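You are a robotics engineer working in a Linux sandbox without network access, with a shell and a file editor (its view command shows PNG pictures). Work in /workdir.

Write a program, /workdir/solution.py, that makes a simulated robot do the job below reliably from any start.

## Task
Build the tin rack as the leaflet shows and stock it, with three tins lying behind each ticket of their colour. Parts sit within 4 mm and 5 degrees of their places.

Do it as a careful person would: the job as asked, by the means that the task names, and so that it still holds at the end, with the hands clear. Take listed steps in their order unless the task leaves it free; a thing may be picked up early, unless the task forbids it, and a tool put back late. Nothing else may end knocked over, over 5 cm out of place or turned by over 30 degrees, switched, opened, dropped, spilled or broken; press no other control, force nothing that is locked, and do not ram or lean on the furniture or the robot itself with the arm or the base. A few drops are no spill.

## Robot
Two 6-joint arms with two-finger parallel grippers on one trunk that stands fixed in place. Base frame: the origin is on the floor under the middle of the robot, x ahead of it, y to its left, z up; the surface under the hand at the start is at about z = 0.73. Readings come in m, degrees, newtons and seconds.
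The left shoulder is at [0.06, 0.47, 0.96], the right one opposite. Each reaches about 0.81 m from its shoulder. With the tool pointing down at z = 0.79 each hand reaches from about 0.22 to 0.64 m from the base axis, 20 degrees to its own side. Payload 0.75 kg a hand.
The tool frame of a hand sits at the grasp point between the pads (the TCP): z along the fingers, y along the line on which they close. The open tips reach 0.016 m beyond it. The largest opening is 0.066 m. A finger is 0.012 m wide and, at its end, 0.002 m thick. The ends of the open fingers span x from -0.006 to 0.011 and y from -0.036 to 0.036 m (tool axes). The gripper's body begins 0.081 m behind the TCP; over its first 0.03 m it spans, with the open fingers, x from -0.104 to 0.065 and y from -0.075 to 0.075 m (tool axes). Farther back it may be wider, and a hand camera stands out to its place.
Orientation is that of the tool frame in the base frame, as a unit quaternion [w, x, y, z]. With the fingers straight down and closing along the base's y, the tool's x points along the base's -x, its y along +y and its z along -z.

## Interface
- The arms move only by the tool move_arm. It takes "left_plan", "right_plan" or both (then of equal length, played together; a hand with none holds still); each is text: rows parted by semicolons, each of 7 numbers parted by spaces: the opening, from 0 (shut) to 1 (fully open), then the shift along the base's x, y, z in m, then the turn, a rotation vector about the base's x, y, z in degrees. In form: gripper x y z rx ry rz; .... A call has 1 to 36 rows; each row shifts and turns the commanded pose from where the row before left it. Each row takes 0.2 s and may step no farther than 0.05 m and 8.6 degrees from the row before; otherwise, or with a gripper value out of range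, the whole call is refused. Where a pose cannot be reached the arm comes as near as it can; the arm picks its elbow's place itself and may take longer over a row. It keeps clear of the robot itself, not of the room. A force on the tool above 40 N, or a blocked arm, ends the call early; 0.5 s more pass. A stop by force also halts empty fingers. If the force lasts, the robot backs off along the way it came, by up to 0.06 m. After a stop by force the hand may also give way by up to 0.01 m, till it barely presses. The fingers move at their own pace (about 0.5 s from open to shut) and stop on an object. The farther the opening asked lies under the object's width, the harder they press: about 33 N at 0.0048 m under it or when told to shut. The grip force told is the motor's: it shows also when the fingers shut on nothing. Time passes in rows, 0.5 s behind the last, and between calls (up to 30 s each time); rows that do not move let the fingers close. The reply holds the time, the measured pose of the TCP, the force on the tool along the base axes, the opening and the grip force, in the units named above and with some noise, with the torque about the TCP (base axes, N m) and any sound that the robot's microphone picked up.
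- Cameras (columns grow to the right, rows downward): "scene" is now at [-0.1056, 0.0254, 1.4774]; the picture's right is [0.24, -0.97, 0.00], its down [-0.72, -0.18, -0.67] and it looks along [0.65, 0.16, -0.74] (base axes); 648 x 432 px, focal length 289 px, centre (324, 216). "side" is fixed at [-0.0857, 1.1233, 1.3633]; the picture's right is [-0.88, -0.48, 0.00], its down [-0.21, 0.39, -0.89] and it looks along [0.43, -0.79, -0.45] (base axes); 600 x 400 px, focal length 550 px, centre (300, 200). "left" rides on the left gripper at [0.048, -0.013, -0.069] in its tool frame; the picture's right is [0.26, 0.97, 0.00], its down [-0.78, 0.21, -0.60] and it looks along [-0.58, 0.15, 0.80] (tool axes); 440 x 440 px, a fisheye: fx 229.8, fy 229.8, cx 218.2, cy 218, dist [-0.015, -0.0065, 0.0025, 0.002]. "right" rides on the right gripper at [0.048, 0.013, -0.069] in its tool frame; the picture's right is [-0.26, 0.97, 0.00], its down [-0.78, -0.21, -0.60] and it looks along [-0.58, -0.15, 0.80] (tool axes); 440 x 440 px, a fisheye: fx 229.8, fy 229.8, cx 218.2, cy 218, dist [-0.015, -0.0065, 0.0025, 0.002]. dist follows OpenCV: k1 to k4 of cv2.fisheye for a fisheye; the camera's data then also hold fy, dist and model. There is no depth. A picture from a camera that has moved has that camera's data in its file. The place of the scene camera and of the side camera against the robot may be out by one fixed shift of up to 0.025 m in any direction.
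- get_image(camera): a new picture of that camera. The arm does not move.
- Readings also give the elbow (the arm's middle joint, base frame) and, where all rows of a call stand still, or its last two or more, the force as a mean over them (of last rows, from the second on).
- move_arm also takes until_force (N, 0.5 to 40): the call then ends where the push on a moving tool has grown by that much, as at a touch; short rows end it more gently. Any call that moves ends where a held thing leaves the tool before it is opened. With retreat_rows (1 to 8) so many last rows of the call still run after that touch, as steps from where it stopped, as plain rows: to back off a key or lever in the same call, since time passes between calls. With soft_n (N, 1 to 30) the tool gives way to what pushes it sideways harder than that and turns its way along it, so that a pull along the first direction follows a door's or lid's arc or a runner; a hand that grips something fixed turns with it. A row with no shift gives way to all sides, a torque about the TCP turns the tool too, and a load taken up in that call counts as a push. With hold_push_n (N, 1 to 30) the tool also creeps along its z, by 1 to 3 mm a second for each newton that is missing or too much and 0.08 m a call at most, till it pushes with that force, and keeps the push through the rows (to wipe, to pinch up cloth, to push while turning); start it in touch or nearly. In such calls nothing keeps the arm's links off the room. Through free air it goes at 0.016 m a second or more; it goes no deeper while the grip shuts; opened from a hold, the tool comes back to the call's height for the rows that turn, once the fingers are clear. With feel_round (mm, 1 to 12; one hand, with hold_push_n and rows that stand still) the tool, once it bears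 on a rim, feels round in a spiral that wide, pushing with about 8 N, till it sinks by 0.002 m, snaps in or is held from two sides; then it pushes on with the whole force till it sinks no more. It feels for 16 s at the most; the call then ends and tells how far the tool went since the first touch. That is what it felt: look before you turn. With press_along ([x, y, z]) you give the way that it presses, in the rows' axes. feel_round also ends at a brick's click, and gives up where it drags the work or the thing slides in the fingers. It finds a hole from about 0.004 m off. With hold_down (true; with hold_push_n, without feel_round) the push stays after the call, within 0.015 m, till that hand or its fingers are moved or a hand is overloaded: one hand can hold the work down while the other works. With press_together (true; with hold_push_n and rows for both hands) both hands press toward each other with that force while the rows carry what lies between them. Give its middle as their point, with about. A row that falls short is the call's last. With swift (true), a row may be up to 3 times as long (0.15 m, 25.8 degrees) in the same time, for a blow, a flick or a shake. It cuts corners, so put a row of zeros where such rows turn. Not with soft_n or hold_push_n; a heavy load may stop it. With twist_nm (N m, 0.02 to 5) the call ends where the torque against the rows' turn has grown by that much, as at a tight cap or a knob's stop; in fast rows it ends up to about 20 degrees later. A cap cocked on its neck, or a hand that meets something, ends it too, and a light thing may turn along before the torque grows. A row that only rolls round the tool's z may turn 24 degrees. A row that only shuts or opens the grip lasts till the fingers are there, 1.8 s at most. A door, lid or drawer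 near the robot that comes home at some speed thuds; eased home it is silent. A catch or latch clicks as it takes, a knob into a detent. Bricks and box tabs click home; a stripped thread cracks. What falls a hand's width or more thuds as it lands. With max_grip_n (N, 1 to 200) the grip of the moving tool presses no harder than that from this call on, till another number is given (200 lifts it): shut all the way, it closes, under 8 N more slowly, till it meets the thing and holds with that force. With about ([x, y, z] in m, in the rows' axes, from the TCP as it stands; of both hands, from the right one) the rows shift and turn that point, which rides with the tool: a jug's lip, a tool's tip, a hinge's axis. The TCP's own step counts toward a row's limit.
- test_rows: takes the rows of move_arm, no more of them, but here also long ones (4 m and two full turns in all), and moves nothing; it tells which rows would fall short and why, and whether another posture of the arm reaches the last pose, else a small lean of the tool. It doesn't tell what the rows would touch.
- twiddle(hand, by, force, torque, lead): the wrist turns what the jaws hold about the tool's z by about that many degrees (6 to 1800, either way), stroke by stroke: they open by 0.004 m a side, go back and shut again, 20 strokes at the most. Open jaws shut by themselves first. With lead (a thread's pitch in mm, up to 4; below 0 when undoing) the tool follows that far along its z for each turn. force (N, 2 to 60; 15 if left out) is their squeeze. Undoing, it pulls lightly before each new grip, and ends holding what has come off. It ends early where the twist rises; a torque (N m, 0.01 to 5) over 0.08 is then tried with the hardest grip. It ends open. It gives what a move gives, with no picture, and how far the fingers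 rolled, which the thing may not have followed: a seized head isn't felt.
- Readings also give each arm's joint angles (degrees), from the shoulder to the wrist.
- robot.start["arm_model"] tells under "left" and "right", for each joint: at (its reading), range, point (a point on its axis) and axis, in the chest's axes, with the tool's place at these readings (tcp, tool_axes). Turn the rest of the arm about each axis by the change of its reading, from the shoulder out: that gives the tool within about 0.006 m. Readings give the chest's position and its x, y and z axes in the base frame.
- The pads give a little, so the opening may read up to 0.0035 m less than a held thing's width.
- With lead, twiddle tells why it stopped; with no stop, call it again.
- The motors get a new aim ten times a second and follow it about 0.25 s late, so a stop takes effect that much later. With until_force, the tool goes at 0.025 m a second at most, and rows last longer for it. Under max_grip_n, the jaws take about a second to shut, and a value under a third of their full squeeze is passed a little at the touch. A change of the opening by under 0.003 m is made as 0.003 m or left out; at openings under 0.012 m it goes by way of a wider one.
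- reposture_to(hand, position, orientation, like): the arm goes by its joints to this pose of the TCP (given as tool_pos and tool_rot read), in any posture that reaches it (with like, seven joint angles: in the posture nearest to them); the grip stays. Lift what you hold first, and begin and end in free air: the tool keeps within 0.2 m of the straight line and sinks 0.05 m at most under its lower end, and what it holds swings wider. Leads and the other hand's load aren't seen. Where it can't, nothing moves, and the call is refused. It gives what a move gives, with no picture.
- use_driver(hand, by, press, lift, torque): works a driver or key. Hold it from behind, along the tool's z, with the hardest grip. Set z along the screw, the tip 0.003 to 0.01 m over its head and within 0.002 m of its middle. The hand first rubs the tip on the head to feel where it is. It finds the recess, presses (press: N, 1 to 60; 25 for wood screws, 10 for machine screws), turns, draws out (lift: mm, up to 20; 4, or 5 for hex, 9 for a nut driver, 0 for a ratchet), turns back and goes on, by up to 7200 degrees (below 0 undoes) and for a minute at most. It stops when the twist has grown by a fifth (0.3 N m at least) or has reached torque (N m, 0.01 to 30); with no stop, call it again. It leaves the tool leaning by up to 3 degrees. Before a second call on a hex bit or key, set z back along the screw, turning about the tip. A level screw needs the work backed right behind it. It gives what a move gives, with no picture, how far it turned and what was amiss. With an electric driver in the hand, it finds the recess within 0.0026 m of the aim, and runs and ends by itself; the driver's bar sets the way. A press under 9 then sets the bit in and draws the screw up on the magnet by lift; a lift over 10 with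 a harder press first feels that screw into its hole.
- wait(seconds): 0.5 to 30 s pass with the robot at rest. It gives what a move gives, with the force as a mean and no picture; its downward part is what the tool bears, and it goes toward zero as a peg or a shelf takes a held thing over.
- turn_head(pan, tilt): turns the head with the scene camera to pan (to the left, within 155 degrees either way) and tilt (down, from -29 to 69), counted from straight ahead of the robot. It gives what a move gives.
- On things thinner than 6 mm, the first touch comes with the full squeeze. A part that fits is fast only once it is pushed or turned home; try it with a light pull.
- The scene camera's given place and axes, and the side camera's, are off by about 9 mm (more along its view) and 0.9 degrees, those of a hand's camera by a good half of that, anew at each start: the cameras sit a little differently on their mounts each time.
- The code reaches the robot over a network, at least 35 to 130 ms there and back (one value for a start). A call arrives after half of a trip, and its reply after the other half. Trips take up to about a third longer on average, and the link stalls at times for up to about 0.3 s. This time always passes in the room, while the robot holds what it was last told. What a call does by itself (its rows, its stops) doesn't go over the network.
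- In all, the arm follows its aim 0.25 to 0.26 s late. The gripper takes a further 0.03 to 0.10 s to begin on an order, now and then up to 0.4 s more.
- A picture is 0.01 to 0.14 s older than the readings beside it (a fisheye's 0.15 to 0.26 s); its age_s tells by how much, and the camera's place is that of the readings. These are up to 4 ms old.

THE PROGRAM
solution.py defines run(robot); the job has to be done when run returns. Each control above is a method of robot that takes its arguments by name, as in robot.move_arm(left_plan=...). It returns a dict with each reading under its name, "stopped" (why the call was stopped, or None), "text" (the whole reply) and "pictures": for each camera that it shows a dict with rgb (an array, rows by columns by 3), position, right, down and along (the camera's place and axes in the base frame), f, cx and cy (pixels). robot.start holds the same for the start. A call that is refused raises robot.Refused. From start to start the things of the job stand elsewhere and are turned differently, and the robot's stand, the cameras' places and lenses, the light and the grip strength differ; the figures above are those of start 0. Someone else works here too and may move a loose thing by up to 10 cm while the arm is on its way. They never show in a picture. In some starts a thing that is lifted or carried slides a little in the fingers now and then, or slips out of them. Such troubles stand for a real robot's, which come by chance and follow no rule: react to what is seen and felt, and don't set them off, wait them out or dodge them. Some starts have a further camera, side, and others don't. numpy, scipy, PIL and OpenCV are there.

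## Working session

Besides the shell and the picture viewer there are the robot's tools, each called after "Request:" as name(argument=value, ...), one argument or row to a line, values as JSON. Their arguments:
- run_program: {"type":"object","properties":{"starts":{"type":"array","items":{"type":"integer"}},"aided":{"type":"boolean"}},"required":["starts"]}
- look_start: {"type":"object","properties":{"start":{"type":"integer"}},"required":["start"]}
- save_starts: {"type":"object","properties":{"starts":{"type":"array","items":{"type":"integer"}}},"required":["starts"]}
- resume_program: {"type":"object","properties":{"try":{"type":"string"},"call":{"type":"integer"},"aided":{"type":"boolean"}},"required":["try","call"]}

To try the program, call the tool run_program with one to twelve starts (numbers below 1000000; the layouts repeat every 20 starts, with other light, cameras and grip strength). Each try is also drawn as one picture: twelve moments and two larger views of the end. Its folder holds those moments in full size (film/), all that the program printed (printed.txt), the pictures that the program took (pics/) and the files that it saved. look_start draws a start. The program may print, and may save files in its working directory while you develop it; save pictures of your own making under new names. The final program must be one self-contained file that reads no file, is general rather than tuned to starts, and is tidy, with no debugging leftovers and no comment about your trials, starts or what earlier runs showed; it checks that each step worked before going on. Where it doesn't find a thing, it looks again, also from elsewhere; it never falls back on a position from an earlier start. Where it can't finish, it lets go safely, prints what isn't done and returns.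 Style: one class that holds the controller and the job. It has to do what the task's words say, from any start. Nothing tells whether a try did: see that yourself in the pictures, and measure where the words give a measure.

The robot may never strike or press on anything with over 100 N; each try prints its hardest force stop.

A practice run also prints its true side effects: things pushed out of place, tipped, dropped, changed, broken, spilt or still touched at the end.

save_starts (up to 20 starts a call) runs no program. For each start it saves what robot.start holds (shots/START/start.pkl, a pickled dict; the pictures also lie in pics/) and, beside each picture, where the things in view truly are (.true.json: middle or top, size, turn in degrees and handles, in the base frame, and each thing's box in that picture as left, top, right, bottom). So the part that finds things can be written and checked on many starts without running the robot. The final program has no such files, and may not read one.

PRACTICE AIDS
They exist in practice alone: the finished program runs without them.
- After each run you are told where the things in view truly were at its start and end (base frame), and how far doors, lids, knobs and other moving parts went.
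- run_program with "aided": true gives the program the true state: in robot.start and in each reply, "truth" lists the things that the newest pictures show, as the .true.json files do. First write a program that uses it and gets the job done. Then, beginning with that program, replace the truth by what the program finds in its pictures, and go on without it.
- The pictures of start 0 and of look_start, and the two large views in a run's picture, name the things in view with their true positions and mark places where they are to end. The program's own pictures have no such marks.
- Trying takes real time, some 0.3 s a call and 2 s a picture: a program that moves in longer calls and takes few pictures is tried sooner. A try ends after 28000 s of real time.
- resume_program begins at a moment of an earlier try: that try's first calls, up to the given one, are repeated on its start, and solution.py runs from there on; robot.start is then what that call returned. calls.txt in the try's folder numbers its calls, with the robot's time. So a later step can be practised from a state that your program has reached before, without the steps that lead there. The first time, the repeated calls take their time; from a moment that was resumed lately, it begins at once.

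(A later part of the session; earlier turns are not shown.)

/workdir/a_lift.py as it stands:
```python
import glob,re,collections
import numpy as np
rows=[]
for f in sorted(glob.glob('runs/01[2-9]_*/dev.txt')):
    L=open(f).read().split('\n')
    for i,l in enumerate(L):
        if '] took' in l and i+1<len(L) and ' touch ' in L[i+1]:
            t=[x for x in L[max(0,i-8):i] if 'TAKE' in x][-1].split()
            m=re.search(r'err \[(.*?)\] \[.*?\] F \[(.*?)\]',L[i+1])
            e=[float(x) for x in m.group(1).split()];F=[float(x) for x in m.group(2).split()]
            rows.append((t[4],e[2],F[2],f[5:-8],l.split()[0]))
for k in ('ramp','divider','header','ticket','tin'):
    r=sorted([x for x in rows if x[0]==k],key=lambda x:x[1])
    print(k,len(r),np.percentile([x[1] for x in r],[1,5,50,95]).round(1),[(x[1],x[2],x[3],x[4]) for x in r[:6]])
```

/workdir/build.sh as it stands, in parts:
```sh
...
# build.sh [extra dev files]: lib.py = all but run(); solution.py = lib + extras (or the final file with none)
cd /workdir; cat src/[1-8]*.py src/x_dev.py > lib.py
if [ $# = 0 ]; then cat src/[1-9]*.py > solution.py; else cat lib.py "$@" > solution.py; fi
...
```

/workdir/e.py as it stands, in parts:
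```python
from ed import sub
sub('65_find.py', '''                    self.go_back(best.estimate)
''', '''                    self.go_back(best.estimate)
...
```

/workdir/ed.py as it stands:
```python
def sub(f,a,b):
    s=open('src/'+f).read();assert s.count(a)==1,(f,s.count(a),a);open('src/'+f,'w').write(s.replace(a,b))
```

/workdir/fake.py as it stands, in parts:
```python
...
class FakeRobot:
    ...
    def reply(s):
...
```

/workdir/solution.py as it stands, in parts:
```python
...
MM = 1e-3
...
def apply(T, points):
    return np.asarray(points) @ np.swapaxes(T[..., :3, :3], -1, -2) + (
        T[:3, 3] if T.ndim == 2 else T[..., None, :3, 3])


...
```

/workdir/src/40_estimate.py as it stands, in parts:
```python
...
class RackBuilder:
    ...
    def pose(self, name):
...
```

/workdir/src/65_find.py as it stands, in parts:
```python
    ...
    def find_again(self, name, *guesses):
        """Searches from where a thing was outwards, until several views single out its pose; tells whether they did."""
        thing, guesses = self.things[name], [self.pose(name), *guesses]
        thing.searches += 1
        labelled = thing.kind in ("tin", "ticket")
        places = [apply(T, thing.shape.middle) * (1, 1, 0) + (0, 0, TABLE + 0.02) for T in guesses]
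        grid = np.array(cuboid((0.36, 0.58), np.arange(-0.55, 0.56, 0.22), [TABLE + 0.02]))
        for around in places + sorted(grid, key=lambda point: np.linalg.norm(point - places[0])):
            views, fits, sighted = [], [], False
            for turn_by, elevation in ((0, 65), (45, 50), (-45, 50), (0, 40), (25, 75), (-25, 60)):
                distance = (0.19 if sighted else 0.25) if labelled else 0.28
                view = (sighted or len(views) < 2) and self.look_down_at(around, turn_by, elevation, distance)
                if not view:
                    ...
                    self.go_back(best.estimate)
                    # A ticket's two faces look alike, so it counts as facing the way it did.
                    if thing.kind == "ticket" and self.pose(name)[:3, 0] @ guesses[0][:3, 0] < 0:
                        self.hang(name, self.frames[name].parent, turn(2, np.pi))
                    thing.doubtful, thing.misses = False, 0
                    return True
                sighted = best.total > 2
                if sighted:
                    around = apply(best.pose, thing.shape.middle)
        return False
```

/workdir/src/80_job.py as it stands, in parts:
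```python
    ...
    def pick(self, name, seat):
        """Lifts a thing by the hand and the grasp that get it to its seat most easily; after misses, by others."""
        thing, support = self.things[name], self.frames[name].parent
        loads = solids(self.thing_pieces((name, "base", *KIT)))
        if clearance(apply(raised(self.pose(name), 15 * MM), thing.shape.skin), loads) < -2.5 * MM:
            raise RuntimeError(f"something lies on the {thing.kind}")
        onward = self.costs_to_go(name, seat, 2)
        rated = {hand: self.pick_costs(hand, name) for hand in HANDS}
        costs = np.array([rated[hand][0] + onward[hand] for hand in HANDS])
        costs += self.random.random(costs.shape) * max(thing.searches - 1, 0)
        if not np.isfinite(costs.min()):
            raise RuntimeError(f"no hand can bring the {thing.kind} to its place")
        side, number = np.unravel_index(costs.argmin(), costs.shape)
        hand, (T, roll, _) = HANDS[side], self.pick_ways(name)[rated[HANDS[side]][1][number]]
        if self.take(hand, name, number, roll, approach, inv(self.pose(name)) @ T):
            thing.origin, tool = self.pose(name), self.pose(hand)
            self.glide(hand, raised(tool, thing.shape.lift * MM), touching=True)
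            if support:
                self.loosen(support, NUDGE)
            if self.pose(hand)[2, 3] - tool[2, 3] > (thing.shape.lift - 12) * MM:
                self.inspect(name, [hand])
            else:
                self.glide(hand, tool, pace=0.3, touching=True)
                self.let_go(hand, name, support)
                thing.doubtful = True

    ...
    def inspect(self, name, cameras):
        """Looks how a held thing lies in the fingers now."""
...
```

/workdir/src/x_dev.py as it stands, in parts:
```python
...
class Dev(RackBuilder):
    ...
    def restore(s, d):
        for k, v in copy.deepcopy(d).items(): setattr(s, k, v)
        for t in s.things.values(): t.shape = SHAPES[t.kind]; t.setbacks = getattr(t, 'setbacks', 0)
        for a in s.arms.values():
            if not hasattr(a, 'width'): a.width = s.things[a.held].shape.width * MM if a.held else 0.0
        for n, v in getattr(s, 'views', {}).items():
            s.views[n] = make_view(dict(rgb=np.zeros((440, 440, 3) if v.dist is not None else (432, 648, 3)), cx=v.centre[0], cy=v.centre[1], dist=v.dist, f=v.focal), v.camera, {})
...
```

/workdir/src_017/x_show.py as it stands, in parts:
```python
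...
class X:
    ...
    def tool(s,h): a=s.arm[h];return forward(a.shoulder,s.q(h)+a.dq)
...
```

```bash
cd /workdir; cat src/50_look.py
```

```text
    # ------------------------------------------------------------ looking

    def take_picture(self, camera):
        picture = self.robot.get_image(camera=camera)["pictures"][camera]
        if camera == "scene":
            self.head = camera_pose(picture)
        return make_view(picture, camera + " camera", {hand: arm.angles for hand, arm in self.arms.items()})

    def screens(self, camera):
        """All that can hide something from a camera."""
        own_lens = camera.replace("camera", "lens")
        pieces = self.thing_pieces() + self.arm_pieces("left") + self.arm_pieces("right")
        screens = solids([piece for piece in pieces if piece[0] != own_lens])
        robot = 8 * MM if camera == "scene camera" else 1.5 * MM
        growth = {"finger": robot, "base": -0.4 * MM, "leaflet": 5 * MM}
        screens.growth = np.array([growth.get(name, 0.6 * MM if name in self.things else 3 * robot)
                                   for name in screens.names])
        return screens

    def in_sight(self, eye, name, points, screens):
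        """Which points of a thing, given in the base frame, nothing hides from the eye."""
        if not len(points):
            return np.zeros(0, bool)
        low, high = np.minimum(points.min(0), eye), np.maximum(points.max(0), eye)
        near = ((screens.low + NEAR / 2 < high) & (screens.high - NEAR / 2 > low)).all(1) | (screens.names == name)
        growth = np.where(screens.names == name, -0.4 * MM, screens.growth)
        return ~hidden(eye, points, screens.planes[near], growth[near])

    def sample(self, view, names, step):
        """The things' visible edge points, and how their pixels move with the filter's states."""
        camera, screens = self.pose(view.camera), self.screens(view.camera)
        to_camera, camera_moves = inv(camera), self.sensitivity(view.camera)
        rows = []
        for number, name in enumerate(names):
            T = self.pose(name)
            points, normals, polarity, groups = edge_samples(view, self.things[name].shape, to_camera @ T, step)
            keep = self.in_sight(camera[:3, 3], name, apply(T, points), screens)
            points = apply(T, points[keep])
            local = apply(to_camera, points)
            pixels = project(view, local)
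            slope = np.stack([(project(view, local + 1e-5 * axis) - pixels) / 1e-5 for axis in camera[:3, :3]], -1)
            motion = np.concatenate([slope, np.cross(points[:, None], slope)], -1)
            rows.append((pixels, normals[keep], polarity[keep], groups[keep] + 1000 * number,
                         np.linalg.norm(local, axis=1), motion @ (self.sensitivity(name) - camera_moves)))
        fields = ("pixels", "normals", "polarity", "groups", "distance", "motion")
        return SimpleNamespace(**{field: np.concatenate(column) for field, column in zip(fields, zip(*rows))})

    def fit_roughly(self, view, names, memory):
        """Searches the likely changes of the estimate for the one that lays most edges on the picture's."""
        change = np.zeros(len(self.covariance))
        found = self.sample(view, names, 9)
        if len(found.pixels) < 6:
            return change
        values, vectors = np.linalg.eigh(self.covariance)
        root = vectors * np.sqrt(np.maximum(values, 0))
        moves = (found.motion @ root).reshape(-1, len(change)) / np.sqrt(len(found.pixels))
        power, modes = np.linalg.eigh(moves.T @ moves)
        blur = min(np.sqrt(power.sum()) / 2.2, 9)
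        if blur < 0.6:
            return change
        count = min(10, np.sum(power > 0.1))
        basis, best, scatter = root @ modes[:, -count:], np.zeros(count), np.eye(count) * 1.2
        for level in [b for b in (8, 5, 3, 2) if b < 1.3 * blur] + [1.2]:
            pick = self.random.permutation(len(found.pixels))[:300]
            maps, directions = edge_maps(view, level), direction_index(found.normals[pick])
            slope, origin = (found.motion[pick] @ basis).reshape(-1, count), best
            for _ in range(3 if level == 1.2 else 2):
                tries = best + self.random.standard_normal((1200, count)) @ scatter.T
                pixels = found.pixels[pick] + ((tries - origin) @ slope.T).reshape(len(tries), -1, 2)
                scores = maps[(directions, *pixel_index(view, pixels))].mean(1) - 0.004 * (tries ** 2).sum(1)
                elite = tries[np.argsort(-scores)[:40]]
                best = elite.mean(0)
                scatter = np.linalg.cholesky(1.5 * np.atleast_2d(np.cov(elite.T)) + 1e-3 * np.eye(count))
            change = basis @ best
            self.correct(memory, change)
            if level > 2:
                found = self.sample(view, names, 9)
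                if len(found.pixels) < 6:
                    break
        return change

    def fit_finely(self, view, names, memory, change):
        """An iterated Kalman update by the edges found near the expected ones."""
        size = len(change)
        for reaches in (((4, 1.8), (3, 1.3)), ((2, 1.0), (2, 0.8), (2, 0.8))):
            found, origin = self.sample(view, names, 5), change
            if not len(found.pixels):
                return change, self.covariance, {name: (0, 0.0) for name in names}
            slope = np.einsum("ni,nij->nj", found.normals, found.motion)
            groups, member = np.unique(found.groups, return_inverse=True)
            members = np.equal.outer(np.arange(len(groups)), member).astype(float)
            shared = members @ (0.25 ** 2 + (0.3 * MM * view.focal / found.distance) ** 2) / members.sum(1)
            for reach, width in reaches:
                pixels = found.pixels + found.motion @ (change - origin)
                offsets, clear = find_edges(view, pixels, found.normals, found.polarity, reach, width)
                weights = 3 * clear / (1 + (offsets / (0.7 * width)) ** 2) ** 2
                rows = np.c_[slope, offsets + slope @ change]
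                sums = members @ (rows * weights[:, None])
                normal = (rows.T * weights) @ rows - (sums.T / (members @ weights + 1 / shared)) @ sums
                covariance = np.linalg.solve(np.eye(size) + self.covariance @ normal[:-1, :-1], self.covariance)
                change = covariance @ normal[:-1, -1]
            self.correct(memory, change)
        hits, owner = (clear > 0) & (abs(offsets) < 0.9), found.groups // 1000
        matches = {name: (int(np.sum(owner == k)), hits[owner == k].sum() / max(np.sum(owner == k), 1))
                   for k, name in enumerate(names)}
        return change, (covariance + covariance.T) / 2, matches

    def fit(self, view, names):
        """Corrects the estimate by those things that match the picture; tells each one's match."""
        memory = self.remember()
        change = self.fit_roughly(view, names, memory)
        change, covariance, matches = self.fit_finely(view, names, memory, change)
        good = [name for name in names if matches[name][0] >= 6 and matches[name][1] >= GOOD_MATCH]
        if good and any(matches[name][0] >= 12 for name in names if name not in good):
            change, covariance, _ = self.fit_finely(view, good, memory, change)
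        if sum(matches[name][0] for name in good) >= 12:
            self.covariance = covariance
        else:
            self.correct(memory, 0 * change)
        return matches

    def fit_widely(self, view, name, names, plain, gain):
        """Fits things; if less than the plain share matches, tries whether a shift of their bearer gains points."""
        hand, before = self.holder(name), self.snapshot()
        leeway = (SLIDE, self.pads_on(hand, name)) if hand else (NUDGE, np.eye(4))
        best, kept = self.fit(view, names), self.snapshot()
        for scale in (3, 8, 8):
            count, share = overall(best)
            if count < 12 or share >= plain:
                break
            self.go_back(before)
            self.loosen(name, scale * leeway[0], leeway[1])
            matches = self.fit(view, names)
            new_count, new_share = overall(matches)
            if (new_share >= max(0.5, share + 0.15) and new_count * new_share >= count * share + gain
                    and self.coloured(view, name) > 0.7):
                best, kept = matches, self.snapshot()
        self.go_back(kept)
        return best

    def read_colours(self, view, name):
        """The share of a tin's or ticket's visible label that has each colour."""
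        camera = self.pose(view.camera)
        points = apply(self.pose(name), self.things[name].shape.spots)
        index = pixel_index(view, project(view, apply(inv(camera), points)))
        keep = view.usable[index] & self.in_sight(camera[:3, 3], name, points, self.screens(view.camera))
        if keep.sum() < 3:
            return dict.fromkeys(LANES, 0.0)
        maps = colour_maps(view.image[index][None, keep], TABLE_WOOD)
        return {colour: float(maps[colour].mean()) for colour in LANES}

    def look(self, camera, *single):
        """Takes a picture and corrects the estimate by it; the named things are fitted one by one."""
        view = self.views[camera] = self.take_picture(camera)
        self.study(view, single)
        return view

    def study(self, view, single=()):
        """Fits the base and each tray with what stands on it, the plainest to see first; notes what is amiss."""
        to_camera = inv(self.pose(view.camera))
        families, sizes = {}, {}
        for name, thing in self.things.items():
            root, T = self.frames[name].parent or name, to_camera @ self.pose(name)
            if name in (*single, "leaflet") or root in HANDS or thing.doubtful or self.things[root].doubtful:
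                continue
            if view.dist is None or np.linalg.norm(T[:3, 3]) < 0.48:
                size = len(edge_samples(view, thing.shape, T, 9)[0])
                if size:
                    families.setdefault(root, []).append(name)
                    sizes[root] = sizes.get(root, 0) + size * (3 if name == "base" else 1)
        view.matches = {}
        for root in sorted(families, key=sizes.get, reverse=True):
            matches = self.fit_widely(view, root, families[root], 0.45, 20)
            view.matches.update(matches)
            self.note_misses(root, matches)
        for name in single:
            view.matches.update(self.fit_widely(view, name, [name], 0.75, 5))
        for name, (count, share) in view.matches.items():
            thing = self.things[name]
            if thing.kind in ("tin", "ticket") and count >= 6 and share >= GOOD_MATCH:
                for colour, amount in self.read_colours(view, name).items():
                    thing.votes[colour] += amount

    def note_misses(self, root, matches):
        """Doubts a whole family, or one of its loose members, that fails to show in two pictures running."""
        loose = {name: match for name, match in matches.items() if name not in (root, *self.seated)}
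        total, share = overall(matches)
        for name, (count, share) in {**(loose if share > GOOD_MATCH else {}), root: (total / 3, share)}.items():
            thing = self.things[name]
            if count >= 25:
                thing.misses = thing.misses + 1 if share < 0.3 else 0
                thing.doubtful = thing.misses >= 2

    def search_table(self, view, members, xs, ys, yaws):
        """The place on the table where a group of (shape, pose) shows its colours best, and how well."""
        camera = self.pose(view.camera)
        ground = np.array(cuboid(np.linspace(0.3, 0.7, 20), np.linspace(-0.4, 0.4, 30), [TABLE]))
        red, green, blue = view.image[pixel_index(view, project(view, apply(inv(camera), ground)))].T
        wooden = (red > 1.05 * green) & (green > 1.1 * blue) & (green > 0.68 * red)
        if wooden.sum() < 30:
            return None, 0.0
        maps = colour_maps(view.image, np.median(np.c_[red, green, blue][wooden], 0))
        screens = solids([("", shape, T) for shape, T in members])
        eye = camera[:3, 3] - (np.mean(xs), np.mean(ys), TABLE)
        patches = {}
        for shape, T in members:
            points = apply(T, shape.spots)
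            covered = hidden(eye, points, screens.planes, np.full(len(screens.planes), -0.4 * MM))
            for point, colour in zip(points[~covered], np.array(shape.colours)[~covered]):
                patches.setdefault((id(shape), colour), []).append(point)
        places = np.array(cuboid(xs, ys, [TABLE]))
        best = (None, 0.0)
        for yaw in yaws:
            shares = {}
            for key, points in patches.items():
                turned = apply(turn(2, yaw * DEG), points[::len(points) // 48 + 1])
                index = pixel_index(view, project(view, apply(inv(camera), places[:, None] + turned)))
                shares[key] = (maps[key[1]] * view.usable)[index].mean(1) + 0.1
            bounded = (shares.pop((id(members[0][0]), "not teal"), 1.1) - 0.1) ** 1.5
            weights = [min(len(patches[key]), 48) for key in shares]
            scores = (np.exp(np.average(np.log([*shares.values()]), 0, weights)) - 0.1) * bounded
            if scores.max() > best[1]:
                best = (shift(*places[scores.argmax()]) @ turn(2, yaw * DEG), scores.max())
        return best

    def find_on_table(self, view, name):
        """Searches the table for the base, a tray with what it holds, or the leaflet behind the base."""
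        members = [(SHAPES[name], np.eye(4))] + [(SHAPES[kind], T) for kind, T in KIT.get(name, ())]
        xs = np.arange(0.33, 0.72, 0.015)
        if name == "leaflet":
            xs = self.pose("base")[0, 3] + np.arange(0.13, 0.4, 0.015)
        close = np.arange(-0.018, 0.019, 0.004)
        best = (None, 0.0)
        for ys in np.split(np.arange(-40, 40) * 0.015, 4):
            T, score = self.search_table(view, members, xs, ys, range(-24, 25, 8))
            if score > 0.2:
                yaws = np.arctan2(T[1, 0], T[0, 0]) / DEG + np.arange(-8, 9, 2)
                best = max(best, self.search_table(view, members, T[0, 3] + close, T[1, 3] + close, yaws),
                           key=lambda found: found[1])
        return best

    def tie_to_scene_camera(self, name):
        """Gives a thing found in the scene picture that camera's error, along its line of sight."""
        T, eye = self.pose(name), self.pose("scene camera")[:3, 3]
        ray = T[:3, 3] - eye
        onto_table = np.eye(3) - np.outer(ray / ray[2], (0, 0, 1))
        moves = (adjoint(shift(*-T[:3, 3])) @ self.sensitivity("scene camera"))[:3]
        F, start = np.eye(len(self.covariance)), self.frames[name].index.start
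        F[start:start + 3] += T[:3, :3].T @ onto_table @ moves
        self.covariance = F @ self.covariance @ F.T

    def find_kit(self):
        """Finds the base, the trays and the leaflet with the scene camera, turning the head if need be."""
        for head in (None, (0, 50), (20, 45), (-20, 45)):
            if head:
                self.take_reply(self.robot.turn_head(pan=head[0], tilt=head[1]))
            view = self.take_picture("scene")
            for name in ("base", *KIT, "leaflet"):
                if name in self.things or (name != "base" and "base" not in self.things):
                    continue
                T, score = self.find_on_table(view, name)
                if score > 0.35:
                    self.add_thing(name, name, None, T, spread((5, 5, 0.2), (0.03, 0.03, 1.5)))
                    self.tie_to_scene_camera(name)
                    for kind, local in KIT.get(name, ()):
                        self.add_thing(f"{kind} {len(self.things)}", kind, name, local,
                                       spread((1.0, 0.6, 0.3), (0.3, 0.2, 0.5)))
            if all(name in self.things for name in ("base", *KIT, "leaflet")):
                self.study(view)
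                return
        if not all(name in self.things for name in ("base", *KIT)):
            raise RuntimeError("the base or a tray is not to be seen")
```

```bash
cd /workdir; cp -r src src_019; cat >> a_lift.py <<'E'
r=sorted(rows,key=lambda x:x[2]); print([(x[0],x[1],x[2]) for x in r[:12]])
E
python a_lift.py | tail -1; sed -n 60,80p src/40_estimate.py; sed -n 1,60p src/10_geometry.py; grep -n "def take_reply" -A14 src/40_estimate.py
```

```text
[('divider', -10.0, -11.7), ('ramp', -0.8, -9.0), ('ramp', -0.9, -8.9), ('ramp', 0.1, -8.4), ('ramp', -1.2, -8.3), ('ramp', -0.8, -8.3), ('tin', -2.2, -8.3), ('ramp', 0.5, -8.3), ('ramp', -1.2, -8.3), ('tin', -1.2, -8.2), ('tin', 0.6, -8.2), ('tin', -1.5, -8.1)]
    def add_states(self, deviations):
        size = len(self.covariance)
        self.covariance = np.pad(self.covariance, (0, 6))
        self.covariance[size:, size:] = np.diag(deviations ** 2)
        return slice(size, size + 6)

    def add_frame(self, name, parent, local, deviations):
        self.frames[name] = SimpleNamespace(parent=parent, local=local, index=self.add_states(deviations))

    def add_thing(self, name, kind, parent, local, deviations):
        self.add_frame(name, parent, local, deviations)
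        self.things[name] = SimpleNamespace(kind=kind, shape=SHAPES[kind], votes=dict.fromkeys(LANES, 0.0),
                                            origin=self.pose(name), doubtful=False, misses=0, searches=0, setbacks=0)

    def add_arm(self, hand):
        start = self.robot.start
        model = start["arm_model"][hand]
        shoulder = np.array(model["point"][1]) + start["chest position"]
        angles = inverse(shoulder, self.read_pose(hand))[0]
        signs = np.sign(np.sum(jacobian(shoulder, angles)[3:].T * np.array(model["axis"])[REAL_JOINTS], 1))
        mount = inv(self.read_pose(hand)) @ camera_pose(start["pictures"][hand])
"""Builds the tin rack and stocks it, with two arms and their cameras."""
from contextlib import contextmanager
from itertools import product
from types import SimpleNamespace

import cv2
import numpy as np
from numpy.lib.stride_tricks import sliding_window_view
from scipy.ndimage import minimum_filter
from scipy.optimize import linear_sum_assignment
from scipy.spatial import ConvexHull
from scipy.spatial.distance import cdist
from scipy.spatial.transform import Rotation

MM = 1e-3
DEG = np.pi / 180
HANDS = ("left", "right")
OTHER = {"left": "right", "right": "left"}


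# ---------------------------------------------------------------- rigid motions

def shift(x=0.0, y=0.0, z=0.0):
    """A translation; the arguments may be arrays."""
    x, y, z = np.broadcast_arrays(x, y, z)
    T = np.broadcast_to(np.eye(4), x.shape + (4, 4)).copy()
    T[..., 0, 3], T[..., 1, 3], T[..., 2, 3] = x, y, z
    return T


def turn(axis, angle):
    """A rotation about the axis 0, 1 or 2; the angle may be an array."""
    angle = np.asarray(angle, float)
    i, j = (axis + 1) % 3, (axis + 2) % 3
    T = np.broadcast_to(np.eye(4), angle.shape + (4, 4)).copy()
    T[..., i, i] = T[..., j, j] = np.cos(angle)
    T[..., j, i] = np.sin(angle)
    T[..., i, j] = -np.sin(angle)
    return T


def at(x, y, z, yaw=0):
    """A level pose, from mm and degrees."""
    return shift(x * MM, y * MM, z * MM) @ turn(2, yaw * DEG)


def inv(T):
    out = T.copy()
    out[..., :3, :3] = np.swapaxes(T[..., :3, :3], -1, -2)
    out[..., :3, 3] = -(out[..., :3, :3] @ T[..., :3, 3:])[..., 0]
    return out


def apply(T, points):
    return np.asarray(points) @ np.swapaxes(T[..., :3, :3], -1, -2) + (
        T[:3, 3] if T.ndim == 2 else T[..., None, :3, 3])


def to_pose(step):
    """The pose made of a shift and a rotation vector."""
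186:    def take_reply(self, reply):
187-        """Reads the arms; what is known of a hand's own drift fades as it moves."""
188-        self.reply = reply
189-        for hand, arm in self.arms.items():
190-            before, arm.angles = arm.angles, self.read_angles(hand)
191-            arm.gap = reply[hand + "_finger_gap"]
192-            way = np.linalg.norm(arm.angles - before)
193-            if way > 0.3 * DEG:
194-                share = 0.97 * np.exp(-way / (90 * DEG))
195-                self.frames[hand].local = to_pose(share * to_step(self.frames[hand].local))
196-                self.fade(hand, share)
197-                self.loosen(hand, ARM_DRIFT * np.sqrt(1 - share ** 2))
198-
199-    def hand_pieces(self, hand, tool, gap):
200-        """The two fingers, the palm and the lens of a hand, as (name, shape, pose)."""
```

```bash
cd /workdir; export OMP_NUM_THREADS=1 OPENBLAS_NUM_THREADS=1; python - <<'E'
from ed import sub
sub('80_job.py','''            if self.pose(hand)[2, 3] - tool[2, 3] > (thing.shape.lift - 12) * MM:
                self.inspect(name, [hand])
''','''            shortfall = thing.shape.lift * MM - (self.pose(hand)[2, 3] - tool[2, 3])
            tugging = self.reply[hand + "_contact_force"][2] < -9
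            if shortfall < (6 if tugging else 12) * MM:
                self.inspect(name, [hand])
''')
sub('40_estimate.py','''origin=self.pose(name), doubtful=False, misses=0, searches=0, setbacks=0)''','''origin=self.pose(name), doubtful=False, misses=0, searches=0,
                                            vain_searches=0, setbacks=0)''')
sub('65_find.py','''        thing.searches += 1
        labelled''','''        if thing.vain_searches >= 2:
            return False
        thing.searches += 1
        labelled''')
sub('65_find.py','''                    around = apply(best.pose, thing.shape.middle)
        return False''','''                    around = apply(best.pose, thing.shape.middle)
        thing.vain_searches += 1
        return False''')
sub('x_dev.py',"t.setbacks = getattr(t, 'setbacks', 0)","t.setbacks = getattr(t, 'setbacks', 0); t.vain_searches = getattr(t, 'vain_searches', 0)")
E
./build.sh; awk 'length>120' solution.py; wc -l solution.py; grep -n "pickle\|open(\|import\|print" solution.py; (time timeout 500 python t_fake.py 3) 2>&1 | tail -8; ./build.sh; cat t_fake.py | head -30
```

```text
2148 solution.py
2:from contextlib import contextmanager
3:from itertools import product
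4:from types import SimpleNamespace
6:import cv2
7:import numpy as np
8:from numpy.lib.stride_tricks import sliding_window_view
9:from scipy.ndimage import minimum_filter
10:from scipy.optimize import linear_sum_assignment
11:from scipy.spatial import ConvexHull
12:from scipy.spatial.distance import cdist
13:from scipy.spatial.transform import Rotation
2050:            print(f"Setback: {trouble}")
2132:        """Puts down what the hands hold, takes them clear, and prints what is not done."""
2138:                print(f"Not done: {len(self.empty(places))} x {colour + ' ' if colour else ''}{kind}")
2146:        print(f"Stopped: {trouble}")
3 ok calls 285 looks 160 t 720 takes 22 missed 0 places 20 failed 0 cpu 70 elbow [(37, 'header 21'), (38, 'header 21'), (38, 'ramp 2'), (39, 'header 21'), (43, 'tin 15')] j2 68

real	1m10.447s
user	1m8.535s
sys	0m1.717s
from fake import *
for i in map(int,sys.argv[1:]):
    t=time.time();b=Fake(i)
    try: b.work();r='ok'
    except RuntimeError as e: r=str(e)
    b.leave();L=b.out.getvalue();open('v/fake_%d.txt'%i,'w').write(L)
    print(i,r,'calls',b.robot.n,'looks',b.nlook,'t %.0f'%b.reply['t'],'takes',L.count('TAKE'),'missed',L.count('MISSED'),'places',L.count('PLACE'),'failed',L.count('FAILED'),'cpu %.0f'%(time.time()-t),'elbow',sorted((round(m['path'][:,2].min()/DEG),m['held'] or '') for m in b.moves if m['touching'])[:9:2],'j2 %.0f'%max(m['path'][:,1].max()/DEG for m in b.moves),flush=True)
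```

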